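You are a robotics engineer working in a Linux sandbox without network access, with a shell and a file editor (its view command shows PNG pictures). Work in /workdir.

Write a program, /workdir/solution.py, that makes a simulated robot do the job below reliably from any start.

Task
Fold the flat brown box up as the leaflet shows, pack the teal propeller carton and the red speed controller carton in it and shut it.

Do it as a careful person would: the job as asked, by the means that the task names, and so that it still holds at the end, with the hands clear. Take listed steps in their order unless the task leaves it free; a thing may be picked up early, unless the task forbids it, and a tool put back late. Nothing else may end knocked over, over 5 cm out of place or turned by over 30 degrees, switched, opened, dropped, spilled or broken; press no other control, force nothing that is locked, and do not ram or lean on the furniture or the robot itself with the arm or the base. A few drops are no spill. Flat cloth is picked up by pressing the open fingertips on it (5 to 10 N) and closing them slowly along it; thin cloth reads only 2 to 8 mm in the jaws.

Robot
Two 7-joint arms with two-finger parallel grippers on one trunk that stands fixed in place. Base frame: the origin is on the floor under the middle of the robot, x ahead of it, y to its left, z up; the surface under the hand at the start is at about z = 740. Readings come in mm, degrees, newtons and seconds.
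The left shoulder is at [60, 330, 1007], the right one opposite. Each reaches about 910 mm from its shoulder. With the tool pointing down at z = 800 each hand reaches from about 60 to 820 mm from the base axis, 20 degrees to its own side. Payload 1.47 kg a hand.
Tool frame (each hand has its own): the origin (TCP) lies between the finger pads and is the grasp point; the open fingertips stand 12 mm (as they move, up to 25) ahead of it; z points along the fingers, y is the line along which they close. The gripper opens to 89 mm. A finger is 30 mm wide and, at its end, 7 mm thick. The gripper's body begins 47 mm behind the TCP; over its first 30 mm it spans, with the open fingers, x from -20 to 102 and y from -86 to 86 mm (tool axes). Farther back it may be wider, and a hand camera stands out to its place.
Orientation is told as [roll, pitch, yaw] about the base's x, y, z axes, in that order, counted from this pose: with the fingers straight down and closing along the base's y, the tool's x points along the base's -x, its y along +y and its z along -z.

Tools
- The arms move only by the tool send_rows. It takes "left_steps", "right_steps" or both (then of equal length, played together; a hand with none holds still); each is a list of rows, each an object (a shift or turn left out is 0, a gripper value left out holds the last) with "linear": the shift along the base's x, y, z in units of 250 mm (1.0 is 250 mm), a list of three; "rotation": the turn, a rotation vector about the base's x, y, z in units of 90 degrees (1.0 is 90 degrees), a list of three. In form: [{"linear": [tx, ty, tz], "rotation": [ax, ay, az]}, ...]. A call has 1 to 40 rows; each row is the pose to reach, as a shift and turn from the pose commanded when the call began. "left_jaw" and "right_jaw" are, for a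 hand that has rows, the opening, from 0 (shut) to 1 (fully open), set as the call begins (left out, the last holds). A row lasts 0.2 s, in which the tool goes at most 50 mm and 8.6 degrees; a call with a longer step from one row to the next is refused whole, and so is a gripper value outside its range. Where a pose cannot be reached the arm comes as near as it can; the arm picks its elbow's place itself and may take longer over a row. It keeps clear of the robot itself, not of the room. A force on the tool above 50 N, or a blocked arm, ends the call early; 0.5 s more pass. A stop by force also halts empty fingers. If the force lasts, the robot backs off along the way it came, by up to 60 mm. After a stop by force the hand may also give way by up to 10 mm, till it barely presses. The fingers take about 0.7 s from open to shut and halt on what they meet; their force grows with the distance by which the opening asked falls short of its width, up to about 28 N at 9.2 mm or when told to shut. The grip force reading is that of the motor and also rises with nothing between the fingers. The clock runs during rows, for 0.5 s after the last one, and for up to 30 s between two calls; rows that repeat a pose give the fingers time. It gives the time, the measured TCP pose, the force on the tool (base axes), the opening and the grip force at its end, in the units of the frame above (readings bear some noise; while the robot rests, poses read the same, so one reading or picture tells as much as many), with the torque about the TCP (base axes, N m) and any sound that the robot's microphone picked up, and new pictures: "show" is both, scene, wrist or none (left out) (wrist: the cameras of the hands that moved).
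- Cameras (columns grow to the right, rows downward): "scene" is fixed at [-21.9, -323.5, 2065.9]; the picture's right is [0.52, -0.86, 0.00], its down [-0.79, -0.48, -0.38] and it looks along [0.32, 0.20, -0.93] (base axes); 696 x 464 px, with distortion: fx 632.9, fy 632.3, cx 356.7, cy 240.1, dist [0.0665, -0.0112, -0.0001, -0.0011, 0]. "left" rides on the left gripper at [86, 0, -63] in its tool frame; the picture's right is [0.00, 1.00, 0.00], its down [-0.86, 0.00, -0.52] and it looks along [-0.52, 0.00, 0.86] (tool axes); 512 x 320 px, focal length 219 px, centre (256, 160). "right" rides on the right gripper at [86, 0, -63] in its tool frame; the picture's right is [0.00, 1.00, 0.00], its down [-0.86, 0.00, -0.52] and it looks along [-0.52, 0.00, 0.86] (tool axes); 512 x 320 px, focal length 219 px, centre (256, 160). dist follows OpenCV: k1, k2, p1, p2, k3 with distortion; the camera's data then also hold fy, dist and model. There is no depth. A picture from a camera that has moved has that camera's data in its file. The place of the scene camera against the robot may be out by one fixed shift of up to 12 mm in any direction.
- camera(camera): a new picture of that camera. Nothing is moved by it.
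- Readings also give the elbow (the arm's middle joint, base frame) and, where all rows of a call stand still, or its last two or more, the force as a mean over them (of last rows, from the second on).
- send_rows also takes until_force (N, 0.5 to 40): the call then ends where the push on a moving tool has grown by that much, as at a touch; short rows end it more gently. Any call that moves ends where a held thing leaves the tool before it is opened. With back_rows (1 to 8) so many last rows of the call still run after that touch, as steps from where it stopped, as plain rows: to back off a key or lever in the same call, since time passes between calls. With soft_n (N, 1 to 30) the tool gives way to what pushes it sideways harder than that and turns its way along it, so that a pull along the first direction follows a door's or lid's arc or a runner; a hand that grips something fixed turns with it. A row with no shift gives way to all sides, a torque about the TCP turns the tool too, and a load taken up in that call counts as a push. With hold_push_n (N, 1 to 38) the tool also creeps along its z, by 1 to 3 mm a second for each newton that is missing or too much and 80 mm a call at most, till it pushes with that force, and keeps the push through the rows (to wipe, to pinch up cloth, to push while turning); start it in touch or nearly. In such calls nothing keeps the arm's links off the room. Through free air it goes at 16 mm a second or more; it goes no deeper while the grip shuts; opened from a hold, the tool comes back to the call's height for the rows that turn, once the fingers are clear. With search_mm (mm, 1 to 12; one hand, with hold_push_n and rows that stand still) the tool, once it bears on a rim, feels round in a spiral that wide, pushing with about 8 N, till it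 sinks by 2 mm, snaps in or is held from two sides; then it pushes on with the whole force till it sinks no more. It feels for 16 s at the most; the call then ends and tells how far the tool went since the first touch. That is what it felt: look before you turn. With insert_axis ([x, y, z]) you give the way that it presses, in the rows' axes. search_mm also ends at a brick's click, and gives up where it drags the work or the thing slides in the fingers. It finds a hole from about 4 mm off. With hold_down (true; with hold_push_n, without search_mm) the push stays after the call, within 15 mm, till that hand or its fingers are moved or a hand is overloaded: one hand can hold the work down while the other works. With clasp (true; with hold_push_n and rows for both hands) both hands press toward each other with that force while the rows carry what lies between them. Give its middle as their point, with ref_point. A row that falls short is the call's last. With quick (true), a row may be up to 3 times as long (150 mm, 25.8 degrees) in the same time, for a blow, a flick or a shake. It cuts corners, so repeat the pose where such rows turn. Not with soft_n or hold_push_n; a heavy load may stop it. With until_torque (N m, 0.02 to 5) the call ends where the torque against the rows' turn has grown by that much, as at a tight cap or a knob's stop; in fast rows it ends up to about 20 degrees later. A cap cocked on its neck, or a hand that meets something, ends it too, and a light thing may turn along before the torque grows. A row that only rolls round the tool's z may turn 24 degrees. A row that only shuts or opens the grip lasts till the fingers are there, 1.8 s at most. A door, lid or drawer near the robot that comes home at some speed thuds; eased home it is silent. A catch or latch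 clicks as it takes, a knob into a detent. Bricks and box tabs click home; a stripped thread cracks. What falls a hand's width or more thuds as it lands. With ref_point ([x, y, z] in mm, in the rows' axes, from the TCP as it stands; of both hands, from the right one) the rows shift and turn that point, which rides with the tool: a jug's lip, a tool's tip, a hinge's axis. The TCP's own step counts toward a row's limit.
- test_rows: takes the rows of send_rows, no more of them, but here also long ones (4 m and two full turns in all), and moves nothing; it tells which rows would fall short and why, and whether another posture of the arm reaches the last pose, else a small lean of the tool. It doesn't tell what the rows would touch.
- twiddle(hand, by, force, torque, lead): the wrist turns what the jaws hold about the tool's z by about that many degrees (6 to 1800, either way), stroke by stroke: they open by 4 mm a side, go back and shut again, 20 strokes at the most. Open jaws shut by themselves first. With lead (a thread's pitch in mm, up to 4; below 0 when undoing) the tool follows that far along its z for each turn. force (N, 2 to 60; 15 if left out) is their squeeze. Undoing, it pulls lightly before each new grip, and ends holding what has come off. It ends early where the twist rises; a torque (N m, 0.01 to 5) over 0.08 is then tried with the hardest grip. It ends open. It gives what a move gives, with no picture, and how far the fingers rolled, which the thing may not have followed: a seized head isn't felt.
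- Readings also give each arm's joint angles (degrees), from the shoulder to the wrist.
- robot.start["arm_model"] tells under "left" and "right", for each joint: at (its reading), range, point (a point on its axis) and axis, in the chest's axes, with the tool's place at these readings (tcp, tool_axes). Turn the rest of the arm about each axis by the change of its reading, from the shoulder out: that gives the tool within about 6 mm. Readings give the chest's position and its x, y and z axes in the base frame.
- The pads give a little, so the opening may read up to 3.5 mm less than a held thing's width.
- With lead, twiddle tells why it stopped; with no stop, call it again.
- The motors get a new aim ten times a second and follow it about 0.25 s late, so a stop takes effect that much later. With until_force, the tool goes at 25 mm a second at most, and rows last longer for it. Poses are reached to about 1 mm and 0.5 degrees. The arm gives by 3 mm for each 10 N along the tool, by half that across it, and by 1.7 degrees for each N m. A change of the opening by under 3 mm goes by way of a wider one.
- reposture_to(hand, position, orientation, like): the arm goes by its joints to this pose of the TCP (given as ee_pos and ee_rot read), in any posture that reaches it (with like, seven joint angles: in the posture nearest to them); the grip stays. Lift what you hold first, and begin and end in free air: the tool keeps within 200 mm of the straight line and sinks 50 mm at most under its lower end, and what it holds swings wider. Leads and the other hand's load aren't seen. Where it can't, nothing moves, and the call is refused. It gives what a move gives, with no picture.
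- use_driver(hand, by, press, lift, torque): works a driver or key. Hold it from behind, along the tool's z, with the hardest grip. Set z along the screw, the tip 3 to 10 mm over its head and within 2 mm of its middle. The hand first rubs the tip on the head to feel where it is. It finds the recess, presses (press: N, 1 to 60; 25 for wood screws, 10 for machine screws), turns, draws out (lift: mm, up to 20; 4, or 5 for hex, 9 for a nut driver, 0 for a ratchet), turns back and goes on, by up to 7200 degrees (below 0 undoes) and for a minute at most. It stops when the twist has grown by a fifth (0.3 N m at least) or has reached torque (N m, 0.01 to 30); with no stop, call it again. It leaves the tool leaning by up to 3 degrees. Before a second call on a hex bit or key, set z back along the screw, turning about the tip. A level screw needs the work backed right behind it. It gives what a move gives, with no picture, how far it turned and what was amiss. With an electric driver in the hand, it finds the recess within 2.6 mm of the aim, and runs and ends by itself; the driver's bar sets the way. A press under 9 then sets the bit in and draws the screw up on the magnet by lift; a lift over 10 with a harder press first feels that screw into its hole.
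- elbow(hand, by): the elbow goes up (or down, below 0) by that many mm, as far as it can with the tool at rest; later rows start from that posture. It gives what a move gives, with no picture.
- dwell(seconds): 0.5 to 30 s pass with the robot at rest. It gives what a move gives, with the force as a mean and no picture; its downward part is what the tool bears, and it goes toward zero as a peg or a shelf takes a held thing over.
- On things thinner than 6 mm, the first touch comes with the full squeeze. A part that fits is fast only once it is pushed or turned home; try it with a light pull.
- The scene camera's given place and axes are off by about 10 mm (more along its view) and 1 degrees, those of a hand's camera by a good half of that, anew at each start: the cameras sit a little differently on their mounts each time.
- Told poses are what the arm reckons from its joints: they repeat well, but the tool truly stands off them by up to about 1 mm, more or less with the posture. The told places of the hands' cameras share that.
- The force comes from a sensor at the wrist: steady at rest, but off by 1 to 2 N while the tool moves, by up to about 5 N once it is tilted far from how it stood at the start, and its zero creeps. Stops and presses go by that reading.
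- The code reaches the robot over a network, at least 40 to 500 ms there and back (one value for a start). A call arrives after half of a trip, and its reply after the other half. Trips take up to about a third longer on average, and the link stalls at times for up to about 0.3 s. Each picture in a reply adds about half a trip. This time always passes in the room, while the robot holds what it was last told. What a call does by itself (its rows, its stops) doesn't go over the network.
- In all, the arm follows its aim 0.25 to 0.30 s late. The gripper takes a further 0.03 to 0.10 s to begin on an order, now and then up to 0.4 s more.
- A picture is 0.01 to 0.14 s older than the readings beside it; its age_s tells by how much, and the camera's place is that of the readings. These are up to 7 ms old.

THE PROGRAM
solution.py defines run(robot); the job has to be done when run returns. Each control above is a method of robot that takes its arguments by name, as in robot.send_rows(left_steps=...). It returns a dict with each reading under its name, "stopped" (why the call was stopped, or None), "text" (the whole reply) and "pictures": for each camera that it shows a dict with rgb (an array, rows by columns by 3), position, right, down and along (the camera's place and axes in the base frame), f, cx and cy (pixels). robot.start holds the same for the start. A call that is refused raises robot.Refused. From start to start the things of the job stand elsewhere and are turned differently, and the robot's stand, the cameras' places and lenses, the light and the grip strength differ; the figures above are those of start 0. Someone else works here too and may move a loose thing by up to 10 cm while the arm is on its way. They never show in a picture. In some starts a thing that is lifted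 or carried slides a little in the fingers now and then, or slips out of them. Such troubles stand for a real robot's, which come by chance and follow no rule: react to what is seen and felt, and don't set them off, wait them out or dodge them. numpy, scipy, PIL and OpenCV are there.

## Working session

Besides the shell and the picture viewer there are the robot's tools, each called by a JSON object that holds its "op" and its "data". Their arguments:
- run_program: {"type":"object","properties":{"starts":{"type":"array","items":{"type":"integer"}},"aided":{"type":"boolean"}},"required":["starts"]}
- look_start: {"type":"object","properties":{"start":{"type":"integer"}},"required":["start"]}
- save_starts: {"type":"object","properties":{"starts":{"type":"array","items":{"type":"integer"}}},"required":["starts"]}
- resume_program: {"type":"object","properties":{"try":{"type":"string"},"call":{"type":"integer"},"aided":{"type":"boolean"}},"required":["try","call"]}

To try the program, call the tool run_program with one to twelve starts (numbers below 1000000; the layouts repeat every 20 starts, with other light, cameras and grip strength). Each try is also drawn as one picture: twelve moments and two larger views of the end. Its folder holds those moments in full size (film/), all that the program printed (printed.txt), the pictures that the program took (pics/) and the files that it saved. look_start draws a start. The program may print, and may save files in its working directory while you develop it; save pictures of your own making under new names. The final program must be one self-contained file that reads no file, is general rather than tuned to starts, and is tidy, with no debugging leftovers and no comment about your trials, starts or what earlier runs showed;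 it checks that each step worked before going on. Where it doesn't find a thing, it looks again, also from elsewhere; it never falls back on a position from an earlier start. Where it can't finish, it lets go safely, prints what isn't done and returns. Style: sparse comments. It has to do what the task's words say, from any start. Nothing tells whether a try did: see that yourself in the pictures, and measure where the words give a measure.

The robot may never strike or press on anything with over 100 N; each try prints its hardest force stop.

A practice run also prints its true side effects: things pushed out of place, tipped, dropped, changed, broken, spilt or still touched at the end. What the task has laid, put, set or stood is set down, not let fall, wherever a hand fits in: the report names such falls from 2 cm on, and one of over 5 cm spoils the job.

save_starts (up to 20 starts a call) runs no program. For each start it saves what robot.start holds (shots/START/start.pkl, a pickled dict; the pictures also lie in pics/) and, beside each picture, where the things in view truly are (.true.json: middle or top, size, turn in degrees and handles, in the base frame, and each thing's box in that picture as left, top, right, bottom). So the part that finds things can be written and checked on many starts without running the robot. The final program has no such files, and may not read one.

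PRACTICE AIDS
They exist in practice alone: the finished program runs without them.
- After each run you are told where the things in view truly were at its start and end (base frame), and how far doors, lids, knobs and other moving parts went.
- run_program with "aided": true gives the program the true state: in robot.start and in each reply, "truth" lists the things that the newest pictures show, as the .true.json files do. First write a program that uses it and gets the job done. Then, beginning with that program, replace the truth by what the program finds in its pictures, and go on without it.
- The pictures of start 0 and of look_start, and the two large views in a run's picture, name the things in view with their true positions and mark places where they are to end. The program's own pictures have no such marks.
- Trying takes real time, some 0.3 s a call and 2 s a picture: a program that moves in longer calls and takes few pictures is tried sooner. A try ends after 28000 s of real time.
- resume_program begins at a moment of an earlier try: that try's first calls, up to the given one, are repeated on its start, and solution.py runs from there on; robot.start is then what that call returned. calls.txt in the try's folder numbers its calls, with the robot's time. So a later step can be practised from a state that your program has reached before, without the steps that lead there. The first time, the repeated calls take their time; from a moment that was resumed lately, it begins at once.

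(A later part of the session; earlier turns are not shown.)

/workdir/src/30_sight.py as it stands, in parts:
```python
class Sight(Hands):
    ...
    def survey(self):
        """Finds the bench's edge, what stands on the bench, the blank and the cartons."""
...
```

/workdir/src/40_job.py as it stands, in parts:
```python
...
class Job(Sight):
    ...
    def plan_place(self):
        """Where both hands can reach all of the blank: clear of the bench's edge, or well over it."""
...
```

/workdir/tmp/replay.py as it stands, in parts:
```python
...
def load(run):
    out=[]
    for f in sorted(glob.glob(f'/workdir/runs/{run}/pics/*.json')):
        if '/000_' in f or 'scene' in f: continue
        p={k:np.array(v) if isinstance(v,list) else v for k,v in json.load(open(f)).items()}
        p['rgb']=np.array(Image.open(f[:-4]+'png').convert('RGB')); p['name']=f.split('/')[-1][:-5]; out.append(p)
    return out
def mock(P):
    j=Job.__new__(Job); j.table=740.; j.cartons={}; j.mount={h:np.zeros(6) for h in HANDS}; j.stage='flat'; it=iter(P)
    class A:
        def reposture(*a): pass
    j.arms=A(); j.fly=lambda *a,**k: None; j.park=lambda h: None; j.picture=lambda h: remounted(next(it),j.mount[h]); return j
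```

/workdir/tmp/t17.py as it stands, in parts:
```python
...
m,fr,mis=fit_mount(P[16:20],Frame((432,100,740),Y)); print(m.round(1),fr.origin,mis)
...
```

```bash
cd /workdir; cat src/00_base.py src/05_shape.py src/12_marks.py
```

```text
import contextlib
import math
import re
import numpy as np
import cv2
from scipy.optimize import least_squares, minimize
from scipy.spatial.transform import Rotation as Rot

DOWN = np.diag([-1.0, 1.0, -1.0])
X, Y, Z = np.eye(3)
HANDS = ("left", "right")
SHOULDERS = {"left": np.array([60.0, 330, 1007]), "right": np.array([60.0, -330, 1007])}
READY = np.array([20.0, -25, 0, 140, 0, 50, 20])  # elbow up, the camera ahead of the hand


def vec(*a):
    return np.array(a, float)


def unit(v):
    v = np.asarray(v, float)
    return v / np.linalg.norm(v)


def turn(axis, deg):
    return Rot.from_rotvec(unit(axis) * math.radians(deg)).as_matrix()


def rotvec(R):
    return np.degrees(Rot.from_matrix(R).as_rotvec())


def from_rpy(rpy):
    return Rot.from_euler("xyz", rpy, degrees=True).as_matrix() @ DOWN


def to_rpy(R):
    return Rot.from_matrix(R @ DOWN).as_euler("xyz", degrees=True)


def blend(a, b, s):
    w = Rot.from_matrix(b[1] @ a[1].T).as_rotvec()
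    return a[0] + (b[0] - a[0]) * s, Rot.from_rotvec(w * s).as_matrix() @ a[1]


def stop_row(why):
    row = re.search(r"row (\d+)", why)
    return int(row.group(1)) if row else 1


def linkage(model, angles):
    """The elbow, the TCP and the tool's axes at these joint angles, in the chest's frame."""
    R, t, joints = np.eye(3), np.zeros(3), []
    for at, point, axis, angle in zip(model["at"], np.array(model["point"]), model["axis"], angles):
        joints.append(R @ point + t)
        S = turn(axis, angle - at)
        R, t = R @ S, R @ (point - S @ point) + t
    return joints[3], R @ model["tcp"] + t, R @ np.transpose(model["tool_axes"])


class Arms:
    """Absolute poses (position, rotation matrix) on top of the relative rows."""

    def __init__(self, robot):
        self.robot = robot
        self.last = robot.start
        self.cmd = {h: self.pose(h) for h in HANDS}
        self.heard = []

    def pose(self, h):
        return np.array(self.last[h + "_ee_pos"], float), from_rpy(self.last[h + "_ee_rot"])

    def force(self, h):
        return np.array(self.last[h + "_wrist_force"], float)

    def width(self, h):
        return self.last[h + "_width"]

    def reposture(self, h, pose, like, elbow_y):
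        """Goes to the pose by the joints, starting from the angles like, with the elbow near elbow_y."""
        model, chest = self.robot.start["arm_model"][h], np.array(self.last["chest position"])

        def misses(q):
            elbow, p, R = linkage(model, q)
            return np.hstack([p + chest - pose[0], 4 * rotvec(R @ pose[1].T), 0.3 * (elbow[1] - elbow_y), 0.03 * (q - like)])

        low, high = np.transpose(model["range"])
        angles = least_squares(misses, np.clip(like, low + 1, high - 1), bounds=(low, high)).x
        try:
            self.last = self.robot.reposture_to(hand=h, position=pose[0].tolist(), orientation=to_rpy(pose[1]).tolist(),
                                                like=angles.tolist())
            self.cmd[h] = self.pose(h)
        except self.robot.Refused:
            pass

    def rows(self, h, poses):
        p0, R0 = self.cmd[h]
        return [{"linear": ((p - p0) / 250).tolist(), "rotation": (rotvec(R @ R0.T) / 90).tolist()} for p, R in poses]

    def steps(self, ways, mm, deg):
        """Cuts the ways into rows of at most mm and deg, the hands keeping step."""
        ways = {h: [self.cmd[h]] + w for h, w in ways.items()}
        path = {h: [] for h in ways}
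        for i in range(max(len(w) for w in ways.values()) - 1):
            n = max(max(np.linalg.norm(w[i + 1][0] - w[i][0]) / mm,
                        np.linalg.norm(rotvec(w[i + 1][1] @ w[i][1].T)) / deg) for w in ways.values())
            n = max(1, math.ceil(n - 1e-6))
            for h, w in ways.items():
                path[h] += [blend(w[i], w[i + 1], k / n) for k in range(1, n + 1)]
        return path

    def go(self, left=None, right=None, jaw=None, mm=40.0, deg=8.0, hold=0, after_stop=None, **opts):
        """Passes through the poses given for each hand; jaw is in mm. Gives the reason if it is stopped."""
        ways = {h: w if isinstance(w, list) else [w] for h, w in (("left", left), ("right", right)) if w is not None}
        for h in jaw or {}:
            ways.setdefault(h, [self.cmd[h]])
        legs = max(len(w) for w in ways.values()) + hold
        ways = {h: w + w[-1:] * (legs - len(w)) for h, w in ways.items()}
        while any(ways.values()):
            path, n = self.steps(ways, mm, deg), 40
            for h, p in path.items():
                n = min([n] + [k for k, q in enumerate(p) if np.linalg.norm(rotvec(q[1] @ self.cmd[h][1].T)) > 150])
            args = {h + "_steps": self.rows(h, p[:n]) for h, p in path.items()}
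            args.update({h + "_jaw": float(np.clip(w / 89.0, 0, 1)) for h, w in (jaw or {}).items()})
            idle = {h: self.pose(h) for h in HANDS if h not in path}
            self.last = self.robot.send_rows(**args, **opts)
            for sounds in re.findall(r"heard: (.*)", self.last["text"]):
                self.heard += re.findall(r"\w+", sounds)
            for h in path:
                self.cmd[h] = self.reached(h, path[h][:n])
            why = self.last["stopped"]
            if why:
                self.cmd.update(idle)
                if after_stop:
                    after_stop()
            if why and "left the tool" in why:
                n, why = max(1, stop_row(why) - 1), None
            if why:
                return why
            ways = {h: p[n:] for h, p in path.items()}

    def reached(self, h, rows):
        why = self.last["stopped"]
        if not why:
            short = f"{h} hand out of reach" in self.last["text"]
            (p, R), give = self.pose(h), np.linalg.norm(self.force(h))
            off = max(np.linalg.norm(p - rows[-1][0]), np.linalg.norm(rotvec(R @ rows[-1][1].T)))
            return (p, R) if short and off > 1.5 + 0.5 * give else rows[-1]
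        if "on the row's line" not in why:
            return self.pose(h)
        rows = [self.cmd[h]] + rows[:stop_row(why)]
        fine = [blend(a, b, s) for a, b in zip(rows[-5:], rows[-5:][1:]) for s in np.linspace(0, 1, 21)]
        return min(fine, key=lambda q: np.linalg.norm(q[0] - self.pose(h)[0]))
class Unfinished(Exception):
    pass


# The blank in its own frame (mm): u across, v toward the lid, the origin in the middle of the base.
CARD = 3.0
SIDE, EAR, WALL = 86.5, 73.3, 49.5
FRONT, ROLL, FRONT_END = -76.5, -129.0, -178.0
BACK, LID, FLAP, LID_END = 76.4, 125.5, 268.5, 308.5
WING, WING_DEPTH = 82.0, 41.0
RIM = 52.0
HALF = [(82, -178), (82, -131), (136, -130), (136, 130), (84, 131), (110, 142), (123, 175), (123, 250),
        (82, 268), (65, 308.5)]
OUTLINE = np.array(HALF + [(-u, v) for u, v in HALF[::-1]], float)
CARTONS = {"teal": (90.0, 40.0, 20.0), "red": (58.0, 50.0, 20.0)}
CUBE = np.array([(a, b, c) for a in (-0.5, 0.5) for b in (-0.5, 0.5) for c in (-0.5, 0.5)])


def along(deg):
    return vec(math.cos(math.radians(deg)), math.sin(math.radians(deg)))


def on_lid(total, d=FLAP - LID):
    """Where the point d along the lid is (v, z) when the lid has been pushed round by total degrees."""
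    wall = np.interp(total, (0, 30, 100, 180), (0, 25, 88, 90))
    return vec(BACK, CARD / 2) + (LID - BACK) * along(wall) + d * along(total)


class Frame:
    """A frame on the bench; for the box, u points away from the robot and v toward the lid."""

    def __init__(self, origin, v):
        self.origin = np.array(origin, float)
        v = unit([v[0], v[1], 0])
        u = np.cross(v, Z)
        self.axes = np.column_stack([u if u[0] > 0 else -u, v, Z])

    def point(self, p):
        p = np.asarray(p, float)
        return self.origin + p @ self.axes[:, :p.shape[-1]].T

    def way(self, d):
        return self.axes[:, :len(d)] @ np.asarray(d, float)

    def local(self, p):
        return (np.asarray(p, float) - self.origin) @ self.axes

    def skew(self):
        return math.degrees(math.atan2(self.axes[1, 0], self.axes[0, 0]))


def gap(a, b):
    """The distance between the convex hulls of two sets of points on the bench; below 0 if they overlap."""
    hull = cv2.convexHull((a[:, None, :2] - b[None, :, :2]).reshape(-1, 2).astype(np.float32))
    return -cv2.pointPolygonTest(hull, (0.0, 0.0), True)


class Carton:
    """A carton lying with its length along frame's v; size is length, width, height."""

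    def __init__(self, frame, size):
        self.frame, self.size = frame, size

    def corners(self):
        return self.frame.point(np.array([(-1, -1), (1, -1), (1, 1), (-1, 1)]) * (self.size[1] / 2, self.size[0] / 2))

    def shift_to(self, carton):
        return np.linalg.norm(self.corners()[:, None] - carton.corners()[None], axis=2).min(axis=1).max()
PIECE = 32.0
# Kinds of mark: the channel, the half width of a dark band (0 for a step), the flanks, the usual contrast, a weight.
KINDS = {"crease": (0, 2, (5, 9), 0.026, 1.0), "double": (0, 5, (8, 12), 0.023, 0.8), "slot": (1, 1.5, (4, 7), 0.3, 0.8),
         "cut": (0, 0, (1, 7), 0.04, 0.4), "foot": (1, 0, (1, 4), 0.45, 0.7), "rim": (1, 0, (1, 4), 0.3, 0.5)}


def pieces(kind, axis, at, lo, hi, z=CARD, bright=1):
    """A line at u or v = at and its mirror image, as pieces: kind, axis across it, middle, bright side."""
    if axis == 1 and lo == 0:
        spots = np.linspace(PIECE / 2 - hi, hi - PIECE / 2, round(2 * hi / PIECE))
        return [(kind, 1, vec(u, at, z), bright) for u in spots]
    spots = np.linspace(lo + PIECE / 2, hi - PIECE / 2, max(1, round((hi - lo) / PIECE)))
    if axis == 1:
        return [(kind, 1, vec(s * u, at, z), bright) for u in spots for s in (1, -1)]
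    return [(kind, 0, vec(s * at, v, z), s * bright) for v in spots for s in (1, -1)]


def marks():
    """The lines that show at each stage of the folding."""
    front = pieces("double", 1, -128.5, 0, 80) + pieces("crease", 1, -77.3, 0, 26)
    inner = pieces("cut", 0, 83.8, -176, -138, 2) + pieces("slot", 1, -70.5, 31, 63)
    base = pieces("crease", 0, SIDE, -68, 68)
    sides = pieces("crease", 1, 73, 92, 134) + pieces("crease", 1, -73, 92, 134) + pieces("cut", 0, 136.6, -95, 95, 2)
    back, gap = pieces("crease", 1, 77, 0, 80), pieces("crease", 1, 77, 0, 26)
    lid = pieces("crease", 1, 126.6, 0, 80) + pieces("crease", 1, 269.4, 0, 70)
    wings = pieces("crease", 0, 81.6, 135, 262) + pieces("cut", 0, 124.8, 178, 248, 2)
    raised = pieces("foot", 0, 79.5, 140, 262, CARD, -1)
    feet, rims = pieces("foot", 0, 84.8, -62, 62, CARD, -1), pieces("rim", 0, 88, -66, 66, 51)
    wall, top = pieces("foot", 1, -67.8, 0, 78), pieces("foot", 1, -71, 0, 80, 51, -1)
    opened = feet + rims + wall + top + pieces("crease", 1, 124.5, 0, 80, 13)

    def half(flat, upright):
        return [p for p in flat if p[2][0] < 0] + [p for p in upright if p[2][0] > 0]

    return {"flat": front + inner + base + sides + back + lid + wings,
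            "one side": front + inner + half(base + sides, feet) + back + lid + wings,
            "sides": front + inner + feet + gap + lid + wings,
            "ears": front + feet + rims + gap + lid + wings,
            "front up": feet + rims + gap + lid + wings,
            "tray": feet + rims + wall + gap + lid + wings,
            "lid": lid + wings,
            "one wing": lid + half(wings, raised),
            "wings": lid + raised,
            "open": opened,
            "packed": opened,
            "shut": SLIT + pieces("slot", 0, 85.5, -64, 64, 51) + pieces("foot", 1, 80, 0, 80, 51, -1)}


SLIT = pieces("slot", 1, -71, 0, 80, 51)
MARKS = marks()


def channels(pic):
    """A tint in which the bench's grain cancels and creases show, and the brightness; NaN on the black hands."""
    logs = np.log(np.float32(pic["rgb"]) + 3)
    light = (logs[..., 0] + logs[..., 1]) / 2
    image = np.dstack([light - 0.7 * logs[..., 2], light])
    warmth = cv2.blur(logs[..., 0] - logs[..., 2], (5, 5))
    black = (light < np.percentile(light, 80) - 1.3) & (warmth < np.median(warmth[light > np.median(light)]) + 0.1)
    image[cv2.dilate(cv2.morphologyEx(np.uint8(black), cv2.MORPH_OPEN, np.ones((7, 7))), np.ones((5, 5))) > 0] = np.nan
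    return image


def contrast(image, kind, axis, step):
    """The contrast of a mark of this kind across the axis at each place, as a part of the usual one."""
    channel, half, (lo, hi), usual, _ = KINDS[kind]
    n = math.ceil(hi / step) + 1
    xs = np.arange(-n, n + 1) * step

    def mean(a, b):
        k = np.float32(np.clip(np.minimum(xs - a, b - xs) / step + 0.5, 0, 1))
        return cv2.filter2D(image[..., channel], -1, (k / k.sum()).reshape((-1, 1) if axis == 0 else (1, -1)))

    before, after = mean(-hi, -lo), mean(lo, hi)
    return (np.minimum(before, after) - mean(-half, half) if half else after - before) / usual


def clarity(contrasts):
    return np.clip(2 * contrasts - 0.5, 0, 1)


def search(pic, marks, guess, spread, turns):
    """The frame, within spread mm of the guess and turned by one of the turns, whose marks show best."""
    image, step, best = channels(pic), 2.0, (-1e9, None)
    n = int(spread / step)
    middles = np.array([m[2] for m in marks])
    low, high = middles.min(0) - spread - 24, middles.max(0) + spread + 24
    us, vs = np.arange(low[0], high[0], step), np.arange(low[1], high[1], step)
    shifts = np.arange(-n, n + 1) * step
    for deg in turns:
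        frame = Frame(guess.origin, turn(Z, deg) @ guess.axes[:, 1])
        seen, shown, score = {}, {}, np.zeros((2 * n + 1, 2 * n + 1), np.float32)
        for kind, axis, (u, v, z), bright in marks:
            z = z if z > 5 else CARD
            if z not in seen:
                seen[z] = sample(pic, image, frame.point(mesh(us, vs, z)))
            key = kind, axis, z, 1 if KINDS[kind][1] else bright
            if key not in shown:
                k = np.full(round(PIECE / step) - 1, 1 / (round(PIECE / step) - 1), np.float32)
                smooth = cv2.filter2D(seen[z], -1, k.reshape((1, -1) if axis == 0 else (-1, 1)))
                shown[key] = KINDS[kind][4] * clarity(key[3] * np.nan_to_num(contrast(smooth, kind, axis, step)))
            i, j = round((u - low[0]) / step), round((v - low[1]) / step)
            score += shown[key][i - n:i + n + 1, j - n:j + n + 1]
        i, j = np.unravel_index(score.argmax(), score.shape)
        if score[i, j] > best[0]:
            best = score[i, j], Frame(frame.point((shifts[i], shifts[j])), frame.axes[:, 1])
    return best


def measure(pic, marks, frame, slack):
    """Where each mark shows within slack mm of its place: the mark, its offset, its weight."""
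    image, found = channels(pic), []
    offsets = np.arange(-slack - 14.0, slack + 15)
    grid = mesh(offsets, np.linspace(-PIECE / 2, PIECE / 2, 25), 0.0)
    for mark in marks:
        kind, axis, middle, bright = mark
        strip = middle + (grid if axis == 0 else grid[..., [1, 0, 2]])
        profile = sample(pic, image, frame.point(strip)).mean(axis=1, keepdims=True)
        c = contrast(profile, kind, 0, 1.0)[14:-14, 0] * (1 if KINDS[kind][1] else bright)
        k = int(np.nan_to_num(c).argmax())
        if 0 < k < len(c) - 1 and c[k] > 0.3 and c[k - 1] + c[k + 1] < 2 * c[k]:
            peak = k - slack + (c[k + 1] - c[k - 1]) / (4 * c[k] - 2 * c[k - 1] - 2 * c[k + 1])
            found.append((mark, peak, KINDS[kind][4] * clarity(c[k])))
    return found


def refine(pic, marks, frame, slacks=(6, 4)):
    """Fits the frame to the marks; also gives the weight of those that agree, across u and across v."""
    support = np.zeros(2)
    for slack in slacks:
        found = measure(pic, marks, frame, slack)
        if not found:
            return frame, np.zeros(2)
        A = np.array([(1, 0, -p[1] / 100) if axis == 0 else (0, 1, p[0] / 100) for (_, axis, p, _), _, _ in found])
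        b, w = np.array([f[1:] for f in found]).T
        q = np.zeros(3)
        for _ in range(8):
            agree = w / (1 + ((A @ q - b) / (0.3 * slack)) ** 2)
            q = np.linalg.solve((A.T * agree) @ A + 0.05 * np.eye(3), (A.T * agree) @ b)
        frame = Frame(frame.point(q[:2]), frame.way((-q[2] / 100, 1)))
        support = agree @ A[:, :2]
    return frame, support


def fit_mount(pics, frame):
    """How a camera sits off its told place, from its pictures of the flat blank; also the frame and the misfit."""
    marks = [m for m in MARKS["flat"] if m[0] in ("crease", "double")]
    mount = np.zeros(6)
    frames = [refine(p, MARKS["flat"], search(p, MARKS["flat"], frame, 24, np.arange(-3, 3.1, 1.5))[1])[0] for p in pics]
    for slack in (8, 4, 4):
        views = []
        for pic, f in zip(pics, frames):
            seen = remounted(pic, mount)
            found = measure(seen, marks, f, slack)
            axes, middles = np.array([np.eye(3)[m[1]] for m, _, _ in found]), np.array([m[2] for m, _, _ in found])
            if len(found) < 8:
                return mount, frame, 99.0
            offsets, weights = np.array([f[1:] for f in found]).T
            views.append((pic, project(seen, f.point(middles + axes * offsets[:, None])), axes, middles, weights))

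        def moved(q):
            return Frame(frame.origin + (q[6], q[7], 0), turn(Z, q[8]) @ frame.axes[:, 1])

        def misses(q):
            level, f = frame.origin[2] + CARD, moved(q)
            return np.hstack([w * ((f.local(on_level(remounted(p, q[:6]), px, level)) - m) * a).sum(1)
                              for p, px, a, m, w in views] + [q[:3] / 12, q[3:6] / 1.2])

        fit = least_squares(misses, np.append(mount, (0, 0, 0)), loss="cauchy", f_scale=0.2 * slack)
        mount, frame = fit.x[:6], moved(fit.x)
        frames = [frame] * len(pics)
    return mount, frame, float(np.median(np.abs(fit.fun)))


def find_blank(pic, guess):
    """The flat blank near the guess and its score, allowing for a camera that sits off its told place."""
    frame = search(pic, MARKS["flat"], guess, 190, np.arange(-45, 46, 1.5))[1]
    mount, frame, _ = fit_mount([pic], frame)
    return search(remounted(pic, mount), MARKS["flat"], frame, 8, [0])
```

```bash
cd /workdir; cat src/10_eyes.py src/20_hands.py; cat tmp/replay.py; cat tmp/t17.py; cat final.py build.sh
```

```text
def project(pic, points):
    d = np.asarray(points, float) - pic["position"]
    seen = d @ np.column_stack([pic["right"], pic["down"], pic["along"]])
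    return seen[..., :2] / np.maximum(seen[..., 2:], 1e-3) * pic["f"] + (pic["cx"], pic["cy"])


def on_level(pic, pixels, z):
    offsets = (np.asarray(pixels) - (pic["cx"], pic["cy"])) / pic["f"]
    rays = offsets @ np.array([pic["right"], pic["down"]]) + pic["along"]
    return pic["position"] + rays * ((z - pic["position"][2]) / rays[..., 2])[..., None]


def sample(pic, image, points):
    """The image's values where the picture shows these points; NaN outside of it."""
    return cv2.remap(image, np.float32(project(pic, points)), None, cv2.INTER_LINEAR, borderValue=(np.nan,) * 4)


def mesh(xs, ys, z):
    return np.stack(np.broadcast_arrays(xs[:, None], ys[None, :], z), -1)


def remounted(pic, mount):
    """The picture with its camera shifted (mm) and turned (degrees) in its own axes."""
    axes = np.column_stack([pic["right"], pic["down"], pic["along"]])
    right, down, ahead = (axes @ Rot.from_rotvec(mount[3:], degrees=True).as_matrix()).T
    return dict(pic, position=pic["position"] + axes @ mount[:3], right=right, down=down, along=ahead)


def colours(pic):
    """Redness, yellowness and brightness, logarithmic and counted from those of the wood and card."""
    r, g, b = np.log(cv2.GaussianBlur(np.float32(pic["rgb"]), (0, 0), 0.8) + 3).transpose(2, 0, 1)
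    planes = np.array([r - g, g - b, (r + g) / 2])
    warm = planes[1] > np.percentile(planes[1], 60) - 0.2
    wood = warm & (planes[0] < 0.6) & (planes[2] > np.percentile(planes[2], 45))
    return planes - np.median(planes[:, wood if wood.any() else warm], axis=1)[:, None, None]


def bench_edge(pics, table):
    """The x at which the bench begins: the last sharp rise in brightness, after the robot's stand and the floor."""
    xs, cuts = np.arange(150.0, 500), []
    for pic, ys in zip(pics, (np.arange(60.0, 320, 3), np.arange(-290.0, -30, 3))):
        cuts.append(np.nan_to_num(sample(pic, np.log(np.float32(pic["rgb"][..., 1]) + 20), mesh(xs, ys, table))))
    profile = np.percentile(np.hstack(cuts), 30, axis=1)
    rise = profile[16:] - profile[:-16]
    last = np.flatnonzero(rise >= min(0.45, rise.max()))[-1]
    near = np.arange(max(last - 10, 0), last + 14)
    return float(np.average(xs[near] + 0.5, weights=np.diff(profile)[near].clip(0) ** 2 + 1e-9))


def clutter(pics, edge, table):
    """The big things at the back of the bench, such as the white leaflet: their outlines and the room they need."""
    points = mesh(np.arange(edge + 220, edge + 520, 5), np.arange(-320.0, 640, 5), table)
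    white, bright = np.zeros((2, *points.shape[:2]), np.uint8)
    for pic in pics:
        red, yellow, light = (sample(pic, plane, points) for plane in colours(pic))
        white |= (yellow < -0.2) & (np.abs(red) < 0.3) & (light > -0.4)
        bright |= (red > 0.35) & (yellow > 0.1) & (light > -0.6)
    found = []
    for mask, room in ((white, 58), (bright, 25)):
        _, labels, stats, _ = cv2.connectedComponentsWithStats(cv2.morphologyEx(mask, cv2.MORPH_OPEN, np.ones((2, 2))))
        found += [(cv2.convexHull(np.float32(points[labels == k, :2]))[:, 0], room)
                  for k in range(1, len(stats)) if stats[k, cv2.CC_STAT_WIDTH] > 28]
    return found


def paint(pic, name, darkest=-2.0):
    """Masks of a carton's colour, of what may be glare or print on it, and of the wood."""
    red, yellow, light = colours(pic)
    if name == "teal":
        own = red < -0.42
    else:
        own = (red > 0.12) & (yellow < -0.15) | (red > 0.7) & (yellow < 0.1)
    pale = (yellow < -0.15) & (light > -0.5) & (np.abs(red + 0.15) < 0.3)
    return own & (light > darkest), pale, (yellow > -0.13) & (np.abs(red) < 0.4)


def blobs(pic, name, level):
    """The patches of a carton's colour, the biggest first: middle and mask."""
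    mask = cv2.morphologyEx(np.uint8(paint(pic, name)[0]), cv2.MORPH_OPEN, np.ones((2, 2)))
    _, labels, stats, middles = cv2.connectedComponentsWithStats(cv2.morphologyEx(mask, cv2.MORPH_CLOSE, np.ones((3, 3))))
    found = []
    for k in range(1, len(stats)):
        middle = on_level(pic, middles[k], level + 15)
        depth = (middle - pic["position"]) @ pic["along"]
        area = stats[k, cv2.CC_STAT_AREA] * (depth / pic["f"]) ** 2
        if depth > 0 and 250 < area < 12000:
            found.append((area, middle, labels == k))
    return [f[1:] for f in sorted(found, key=lambda f: -f[0])]


def whole(patch):
    return not patch[[0, -1]].any() and not patch[:, [0, -1]].any()


def fit_carton(pic, name, level, middle, patch):
    """The carton whose outline best covers the patch, and how well it does so (1 at best)."""
    own, pale, wood = paint(pic, name)
    gain = np.float32(np.where(own, 1.0, np.where(pale, 0.8, -1.0 * wood)))

    def placed(q, size):
        return Carton(Frame((middle[0] + q[0], middle[1] + q[1], level), along(q[2])), size)

    def cover(carton):
        length, width, height = carton.size
        hull = cv2.convexHull(np.int32(16 * project(pic, carton.frame.point((CUBE + Z / 2) * (width, length, height)))))
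        return cv2.fillConvexPoly(np.zeros(gain.shape, np.uint8), hull, 255, cv2.LINE_AA, 4)

    def loss(q, size):
        return -cv2.sumElems(cv2.multiply(gain, cover(placed(q, size)), dtype=cv2.CV_32F))[0]

    a, b, c = CARTONS[name]
    fits = []
    for size in ((a, b, c), (a, c, b), (b, c, a)):
        starts = sorted(((0, 0, deg) for deg in range(0, 180, 15)), key=lambda q: loss(q, size))
        for q in starts[:2] + [(0, 0, starts[0][2] + 90)]:
            fit = minimize(loss, q, (size,), "Nelder-Mead",
                           options={"initial_simplex": np.vstack([q, q + 8 * np.eye(3)]), "xatol": 0.2, "fatol": 1e9})
            carton = placed(fit.x, size)
            inside = cover(carton) > 127
            match = min((own | pale)[inside].mean() + 0.1, inside[patch].mean()) if inside.any() else 0
            fits.append((fit.fun * (1.05 if size[2] == c else 1), carton, match))
        if min(fits, key=lambda f: f[0])[2] > 0.8:
            break
    return min(fits, key=lambda f: f[0])[1:]


def silhouette(pic, name, patch):
    """The pixels of a carton's patch together with the glare on it and its shaded sides."""
    own, pale, _ = paint(pic, name, -3.2)
    labels = cv2.connectedComponents(cv2.morphologyEx(np.uint8(own | pale), cv2.MORPH_OPEN, np.ones((3, 3))))[1]
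    return np.argwhere(patch | np.isin(labels, labels[patch & (labels > 0)]))[:, ::-1]


def fit_fallen(sights, name):
    """The middle and the axes of a carton that may lie anyhow, from its patches in several pictures; also the misfit."""
    pics, middles, patches = zip(*sights)
    ways = np.transpose([along(deg) for deg in range(0, 360, 15)])
    outlines = np.array([(silhouette(pic, name, patch) @ ways).max(axis=0) + 0.5 for pic, patch in zip(pics, patches)])

    def misses(q):
        corners = q[:3] + Rot.from_rotvec(q[3:]).apply(CUBE * CARTONS[name])
        return (np.array([(project(pic, corners) @ ways).max(axis=0) for pic in pics]) - outlines).ravel()

    guesses = [np.append(np.mean(middles, axis=0), r) for r in Rot.random(40, random_state=0).as_rotvec()]
    fit = min((least_squares(misses, q, loss="soft_l1", x_scale="jac", max_nfev=25) for q in guesses), key=lambda f: f.cost)
    return fit.x[:3], Rot.from_rotvec(fit.x[3:]).as_matrix(), np.median(np.abs(fit.fun))
def reach(jaw):
    """How far the fingertips stand ahead of the TCP at this opening."""
    return math.sqrt(55.0 ** 2 - (jaw / 2 - 9) ** 2) - 29.8


def attitude(cam, lean=(0, 0, 0)):
    """Fingers down, the camera toward cam, the wrist leant toward lean by its length in degrees."""
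    x = unit([cam[0], cam[1], 0])
    R = np.column_stack([x, np.cross(-Z, x), -Z])
    deg = np.linalg.norm(lean)
    return turn(np.cross(Z, lean), deg) @ R if deg > 1e-6 else R


def split(h, R):
    """The inverse of attitude: the yaw within what this wrist can turn, and the lean."""
    axis = np.cross(Z, -R[:, 2])
    s = np.linalg.norm(axis)
    deg = math.degrees(math.atan2(s, -R[2, 2]))
    lean = np.cross(axis, Z) / s * deg if s > 1e-6 else np.zeros(3)
    x = (turn(axis, -deg) @ R if s > 1e-6 else R)[:, 0]
    low = -35 if h == "left" else -325
    return (math.degrees(math.atan2(-x[1], -x[0])) - low) % 360 + low, lean


def other(h):
    return "left" if h == "right" else "right"


class Hands:
    """Moves of the fingertips, given in the box's frame."""

    def __init__(self, robot):
        self.robot = robot
        self.arms = Arms(robot)
        self.jaw = {h: self.arms.width(h) for h in HANDS}
        self.pressing = {}
        self.push = None
        self.table = 740.0
        self.box = None
        self.deepest = 1000.0

    def move(self, h, way=None, jaw=None, **opts):
        if jaw is not None:
            self.jaw[h] = jaw
        if other(h) in self.pressing:  # a stop slackens both arms
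            opts["after_stop"] = lambda: self.bear_down(other(h))
        return self.arms.go(**{h: way}, jaw=None if jaw is None else {h: jaw}, **opts)

    def shifted(self, h, d):
        return self.arms.cmd[h][0] + d, self.arms.cmd[h][1]

    def route(self, h, goal, over):
        """Up, across and down; from or to a place deep on the bench it goes round in front of the leaflet."""
        (p0, R0), (p1, R1) = self.arms.cmd[h], goal
        z = self.table + over
        a, b = vec(p0[0], p0[1], max(p0[2], z)), vec(p1[0], p1[1], max(p1[2], z))
        way, end = [(a, R0)], [goal]
        if abs(a[1] - b[1]) > 120 and not self.pressing:
            if a[0] > self.deepest:
                a = vec(self.deepest, *a[1:])
                way.append((a, R0))
            if b[0] > self.deepest:
                end.insert(0, (b, R1))
                b = vec(self.deepest, *b[1:])
        (y0, l0), (y1, l1) = split(h, R0), split(h, R1)
        n = max(1, math.ceil(abs(y1 - y0) / 45))
        for s in np.arange(1, n + 1) / n:
            way.append((a + (b - a) * s, attitude(turn(Z, y0 + (y1 - y0) * s) @ -X, l0 + (l1 - l0) * s)))
        return way + end

    def mind_elbow(self, h):
        """Keeps the elbow up; the right one also inside its shoulder, since a wall may be close on that side."""
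        arms = self.arms
        if abs(arms.last[h + "_elbow"][1]) > (400 if h == "right" else 520):
            arms.last = self.robot.elbow(hand=h, by=200)
        if h == "right" and arms.last["right_elbow"][1] < -338 and arms.cmd[h][0][2] > self.table + 90:
            arms.reposture(h, arms.cmd[h], np.array(arms.last["right_joint angles"]), -295)

    def travel(self, h, way, jaw=None, mm=40.0):
        """Follows a route in stretches, minding the elbow in between."""
        outer = h == "right" and min(p[1] for p, _ in way) < -150
        if outer:
            way = self.arms.steps({h: way}, 110, 46)[h]
        while way:
            n = 1 if outer else 3 if len(way) == 3 else 2
            self.mind_elbow(h)
            why = self.move(h, way[:n], jaw, mm=mm)
            if why:
                return why
            way = way[n:]

    def fly(self, h, goal, jaw=None, over=110, exact=True):
        self.let_go(h)
        way = self.route(h, goal, over)
        if jaw is not None and abs(jaw - self.jaw[h]) > 1 and way[0][0][2] > self.arms.cmd[h][0][2] + 1:
            self.move(h, way.pop(0))
        why = self.travel(h, way, jaw)
        if exact and not why and np.linalg.norm(self.arms.pose(h)[0] - goal[0]) > 1.5:
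            self.arms.cmd[h] = self.arms.pose(h)
            why = self.move(h, goal)
        if why or np.linalg.norm(self.arms.pose(h)[0] - goal[0]) > (6 if exact else 120):
            self.log("fly", h, self.arms.last[h + "_joint angles"], goal[0])
            raise Unfinished(f"the {h} hand did not get to its place")

    def tip(self, p, cam, lean=(0, 0), jaw=0.0, pad=None, frame=None):
        """The pose with the fingertips' middle at p, or the tip of the pad on the side given."""
        frame = frame or self.box
        R = attitude(frame.way(cam), frame.way(lean))
        q = frame.point(p) - reach(jaw) * R[:, 2]
        if pad is not None:
            q -= np.sign(R[:, 1] @ frame.way(pad)) * R[:, 1] * jaw / 2
        return q, R

    def felt(self, h):
        return self.arms.force(h) @ self.box.axes

    def above(self, h, pose):
        return (self.arms.pose(h)[0] - pose[0])[2]

    def end_of(self, h):
        """+1 for the hand at the lid's end of the box, -1 for the hand at its front."""
        return 1 if (self.box.axes[1, 1] > 0) == (h == "left") else -1

    def hand_at(self, end):
        return "left" if self.end_of("left") == end else "right"

    def feel(self, h, at, z, depth=2.0):
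        """Presses lightly on a surface expected at height z; gives the height at which it is met, or None."""
        free = self.felt(h)[2]
        stopped = self.move(h, at(z - depth), mm=4, hold=2, until_force=15)
        if stopped or self.felt(h)[2] - free > 1.5:
            return self.above(h, at(0))

    def press(self, h, at, z, push, start=11):
        """Sets the shut fingers on the surface expected at height z and keeps pressing straight down on it."""
        self.fly(h, at(z + start), jaw=0, over=max(110, z + start + 40))
        free = self.felt(h)
        if start > 12:
            self.move(h, at(z + 8), mm=6)
        met = self.feel(h, at, z, 1.0)
        met = self.feel(h, at, z, 4.5) if met is None else met
        self.log("touch", h, met)
        if met is None or abs(met - z) > 5:
            self.move(h, self.shifted(h, 60 * Z))
            return False
        self.pressing[h], self.push = at(met + 3), free + push * Z
        self.move(h, at(met - 0.35 * push), mm=4, hold=1)
        self.bear_down(h)
        self.log("hold", h)
        return self.holds(h)

    def bear_down(self, h):
        for _ in range(7):
            error = self.felt(h) - self.push
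            if np.abs(error).max() < 2.5:
                break
            self.move(h, self.shifted(h, self.box.way(np.clip(0.4 * error, -5, 5))), mm=4, hold=1)
        self.log("eased", h, _)

    def holds(self, h):
        return h in self.pressing and self.felt(h)[2] > self.push[2] - 14

    def let_go(self, h, away=100 * Z):
        if h in self.pressing:
            p, R = self.pressing.pop(h)
            self.move(h, (p, R), mm=6)
            self.move(h, (p + away, R), mm=16)
import sys,glob,json; sys.path.insert(0,'/workdir')
from solution import *
from PIL import Image
def load(run):
    out=[]
    for f in sorted(glob.glob(f'/workdir/runs/{run}/pics/*.json')):
        if '/000_' in f or 'scene' in f: continue
        p={k:np.array(v) if isinstance(v,list) else v for k,v in json.load(open(f)).items()}
        p['rgb']=np.array(Image.open(f[:-4]+'png').convert('RGB')); p['name']=f.split('/')[-1][:-5]; out.append(p)
    return out
def mock(P):
    j=Job.__new__(Job); j.table=740.; j.cartons={}; j.mount={h:np.zeros(6) for h in HANDS}; j.stage='flat'; it=iter(P)
    class A:
        def reposture(*a): pass
    j.arms=A(); j.fly=lambda *a,**k: None; j.park=lambda h: None; j.picture=lambda h: remounted(next(it),j.mount[h]); return j
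from replay import *
P=load('080_start104'); f=Frame((441,93,740),turn(Z,-1)@Y)
m,fr,mis=fit_mount(P[16:20],Frame((432,100,740),Y)); print(m.round(1),fr.origin,mis)
for p,stage in zip(P[-10:],['open','lid','lid','one wing','one wing']+['wings']*5):
    p=remounted(p,m); sc,g=search(p,MARKS[stage],f,16,np.arange(-4.5,5,1.5)); g,sup=refine(p,MARKS[stage],g)
    print(p['name'],stage,round(sc,1),g.origin.round(1),round(g.skew(),1),sup.round(1),[(k[0][0],int(k[2][0]),int(k[2][1]),round(float(o),1),round(float(w),1)) for k,o,w in measure(p,MARKS[stage],g,4) if k[1]==1] if stage=='wings' else '')
import glob,re,py_compile
head='''"""Folds the flat mailer box, packs the two cartons and shuts it.

One hand holds the card down while the other one folds; both look with their own cameras.
Lengths are in mm, angles in degrees, forces in newtons.
"""
'''
parts=[re.sub(r'(?m)^ *self\.(log|note)\(.*\n','',open(f).read()).strip('\n') for f in sorted(glob.glob('/workdir/src/[0-9]*.py'))]
s=head+'\n\n\n'.join(parts)+'\n'
assert '.log("' not in s and 'note(' not in s
open('/workdir/solution.py','w').write(s); py_compile.compile('/workdir/solution.py',doraise=True); print(len(s.split('\n')),'lines')
cd /workdir; : > solution.py; for f in src/[0-9]*.py src/dbg.py src/exp.py; do cat $f >> solution.py; printf '\n\n' >> solution.py; done; python3 -m py_compile solution.py
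```

```bash
cd /workdir; ls runs/080_start104/pics/*.png | tail -12; cat runs/080_start104/printed.txt | tail; python3 - <<'E'
from PIL import Image
import glob
fs=[f for f in sorted(glob.glob('/workdir/runs/080_start104/pics/*.png')) if 'scene' not in f][-10:]
ims=[Image.open(f).convert('RGB') for f in fs]
sel=[ims[i] for i in (0,2,4,5,7,8)]
W=Image.new('RGB',(1024,960))
for i,im in enumerate(sel): W.paste(im,((i%2)*512,(i//2)*320))
W.save('/workdir/tmp/m.png')
E
cd tmp; python3 t17.py
```

```text
runs/080_start104/pics/395_left.png
runs/080_start104/pics/409_left.png
runs/080_start104/pics/412_left.png
runs/080_start104/pics/415_left.png
runs/080_start104/pics/436_left.png
runs/080_start104/pics/439_left.png
runs/080_start104/pics/442_left.png
runs/080_start104/pics/450_left.png
runs/080_start104/pics/454_left.png
runs/080_start104/pics/457_left.png
runs/080_start104/pics/460_left.png
runs/080_start104/pics/463_left.png
Stopped: the box is not to be seen. Not done: fold the lid's wings and flap, pack the cartons, shut the lid.
[ 0.2 -1.4 20.3  0.1  0.2 -0.3] [438.27930394  92.65715629 740.        ] 0.33728170931365997
412_left open 3.5 [444.8 107.1 740. ] 2.2 [2.2 1. ] 
415_left lid 14.7 [440.4  93.1 740. ] -1.0 [7.7 2.1] 
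436_left lid 13.8 [440.7  94.8 740. ] -1.1 [7.3 2. ] 
439_left one wing 11.8 [438.8  94.  740. ] -1.8 [4.7 1.2] 
442_left one wing 13.2 [440.3  93.5 740. ] -1.3 [4.4 3. ] 
450_left wings 10.2 [441.1  92.9 740. ] -1.5 [4.7 0.5] [('c', 64, 126, -0.0, 0.6)]
454_left wings 9.8 [440.6  92.6 740. ] -1.6 [4.6 0.7] [('c', 64, 126, -0.0, 0.7)]
457_left wings 11.0 [440.9  93.4 740. ] -1.7 [4.2 2. ] [('c', -64, 126, 0.8, 0.1), ('c', -32, 126, -0.1, 0.8), ('c', 64, 126, -0.0, 1.0)]
460_left wings 9.0 [440.7  92.  740. ] -1.5 [3.9 0.1] [('c', 64, 126, -0.2, 0.1)]
463_left wings 10.2 [441.1  92.6 740. ] -1.4 [4.8 0.2] [('c', 64, 126, -0.4, 0.2)]
```

View /workdir/tmp/m.png

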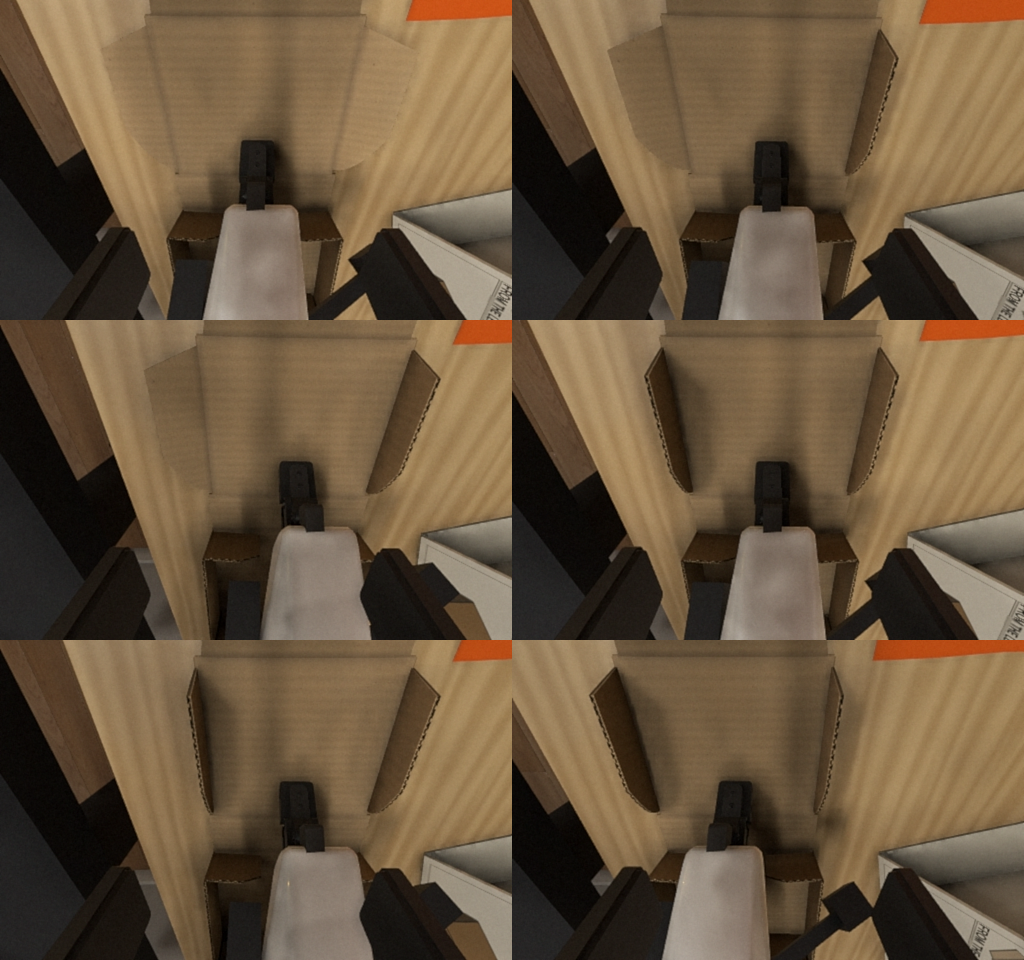

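```bash
cd /workdir; cat tmp/t16.py; cd tmp; python3 t16.py; ls ../shots | head -30; ls ../shots/5; cat ../shots/5/*scene.true.json 2>/dev/null | head -60
```

```text
from replay import *
j=mock(load('080_start105')); j.survey(); print(j.edge,j.box.origin,j.box.skew(),[(r,p.min(0),p.max(0)) for p,r in j.clutter],{n:(c.frame.origin.round(),c.size) for n,c in j.cartons.items()}); print(j.plan_place().origin)
P=load('080_start104'); print([(i,p['name']) for i,p in enumerate(P)][:24])
419.3971276581107 [627.14266664 289.16710786 740.        ] 1.1935513646179166 [(58, array([ 804.39716, -100.     ], dtype=float32), array([929.39716, 330.     ], dtype=float32))] {'teal': (array([ 613., -271.,  740.]), (90.0, 40.0, 20.0)), 'red': (array([ 625., -146.,  740.]), (58.0, 50.0, 20.0))}
[511.39712766 147.17823138 740.        ]
[(0, '006_left'), (1, '012_right'), (2, '018_right'), (3, '021_left'), (4, '025_left'), (5, '037_left'), (6, '048_left'), (7, '059_left'), (8, '070_left'), (9, '081_left'), (10, '094_left'), (11, '105_left'), (12, '115_right'), (13, '120_right'), (14, '123_right'), (15, '128_right'), (16, '137_left'), (17, '142_left'), (18, '145_left'), (19, '150_left'), (20, '153_left'), (21, '169_left'), (22, '184_left'), (23, '212_left')]
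0
1
10
11
12
13
14
15
16
17
18
19
2
3
4
5
6
7
8
9
pics
start.pkl
```

```bash
cd /workdir; cat > tmp/t18.py <<'E'
from replay import *
import os,pickle
# survey results of every run that has the survey's four pictures
out={}
for d in sorted(glob.glob('/workdir/runs/0[5-8]*_start*')):
    run=os.path.basename(d)
    if int(run[:3])<60: continue
    try:
        P=load(run)[:8]
        if not P or int(P[0]['name'][:3])>12: continue
        j=mock(P); j.survey()
    except Exception as e:
        print(run,'ERR',repr(e)); continue
    out[run]=dict(edge=j.edge,box=(j.box.origin,j.box.axes[:,1]),clutter=j.clutter,cartons={n:(c.frame.origin,c.frame.axes[:,1],c.size) for n,c in j.cartons.items()})
    print(run,round(j.edge),j.box.origin.round(),j.box.axes[1,1].round(),j.plan_place().origin.round(),{n:c.frame.origin[:2].round() for n,c in j.cartons.items()},flush=True)
pickle.dump(out,open('/workdir/tmp/surveys.pkl','wb'))
E
cd tmp; timeout 560 python3 t18.py
```

```text
060_start24 262 [419. 161. 740.] 1.0 [428.  95. 740.] {'teal': array([ 511., -218.]), 'red': array([ 387., -301.])}
060_start27 318 [450. 145. 740.] -1.0 [484. 176. 740.] {'teal': array([ 599., -222.]), 'red': array([ 377., -193.])}
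060_start29 319 [471. 153. 740.] -1.0 [485. 175. 740.] {'teal': array([ 441., -229.]), 'red': array([ 692., -271.])}
060_start34 227 [397. 178. 740.] 1.0 [400.  95. 740.] {'teal': array([333., -85.]), 'red': array([ 547., -104.])}
060_start44 264 [407. 169. 740.] 1.0 [356.  25. 740.] {'teal': array([ 509., -208.]), 'red': array([ 385., -286.])}
060_start54 218 [393. 175. 740.] 1.0 [390.  85. 740.] {'teal': array([322., -95.]), 'red': array([ 533., -114.])}
065_start20 216 [352. 133. 740.] -1.0 [385. 160. 740.] {'teal': array([ 640., -343.]), 'red': array([ 370., -234.])}
065_start34 226 [397. 178. 740.] 1.0 [395.  95. 740.] {'teal': array([334., -85.]), 'red': array([ 547., -103.])}
065_start44 264 [407. 169. 740.] 1.0 [356.  25. 740.] {'teal': array([ 509., -208.]), 'red': array([ 386., -286.])}
065_start54 219 [394. 176. 740.] 1.0 [390.  85. 740.] {'teal': array([322., -95.]), 'red': array([ 533., -114.])}
065_start55 275 [525.  54. 740.] 1.0 [441.  54. 740.] {'teal': array([ 361., -222.]), 'red': array([ 529., -282.])}
066_start41 267 [426. 178. 740.] -1.0 [433. 223. 740.] {'teal': array([ 442., -265.]), 'red': array([ 344., -152.])}
066_start42 230 [421. 277. 740.] -1.0 [405. 235. 740.] {'teal': array([ 355., -163.]), 'red': array([ 516., -142.])}
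066_start43 377 [549. 258. 740.] -1.0 [469. 191. 740.] {'teal': array([ 596., -155.]), 'red': array([ 485., -172.])}
066_start44 264 [407. 169. 740.] 1.0 [356.  25. 740.] {'teal': array([ 509., -207.]), 'red': array([ 385., -286.])}
066_start45 418 [621. 289. 740.] -1.0 [510. 149. 740.] {'teal': array([ 614., -264.]), 'red': array([ 626., -140.])}
072_start43 376 [549. 258. 740.] -1.0 [468. 192. 740.] {'teal': array([ 596., -155.]), 'red': array([ 484., -171.])}
072_start44 264 [408. 168. 740.] 1.0 [356.  25. 740.] {'teal': array([ 509., -207.]), 'red': array([ 386., -286.])}
072_start45 418 [621. 289. 740.] -1.0 [510. 148. 740.] {'teal': array([ 613., -265.]), 'red': array([ 626., -140.])}
072_start47 314 [455. 150. 740.] -1.0 [480. 180. 740.] {'teal': array([ 602., -212.]), 'red': array([ 371., -183.])}
072_start49 320 [477. 162. 740.] -1.0 [486. 174. 740.] {'teal': array([ 441., -226.]), 'red': array([ 694., -269.])}
074_start44 265 [408. 168. 740.] 1.0 [357.  25. 740.] {'teal': array([ 508., -207.]), 'red': array([ 385., -286.])}
074_start64 263 [406. 165. 740.] 1.0 [355.  25. 740.] {'teal': array([ 510., -215.]), 'red': array([ 386., -294.])}
074_start84 274 [419. 157. 740.] 1.0 [366.  37. 740.] {'teal': array([ 503., -210.]), 'red': array([ 390., -283.])}
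080_start100 210 [355. 139. 740.] -1.0 [385. 163. 740.] {'teal': array([ 632., -340.]), 'red': array([ 360., -233.])}
080_start101 270 [432. 174. 740.] -1.0 [436. 221. 740.] {'teal': array([ 440., -264.]), 'red': array([ 345., -153.])}
080_start102 225 [417. 271. 740.] -1.0 [405. 235. 740.] {'teal': array([ 355., -162.]), 'red': array([ 513., -142.])}
080_start103 373 [544. 260. 740.] -1.0 [465. 195. 740.] {'teal': array([ 594., -149.]), 'red': array([ 479., -167.])}
080_start104 274 [411. 165. 740.] 1.0 [440.  95. 740.] {'teal': array([ 513., -216.]), 'red': array([ 394., -293.])}
080_start105 419 [627. 289. 740.] -1.0 [511. 147. 740.] {'teal': array([ 613., -271.]), 'red': array([ 625., -146.])}
```

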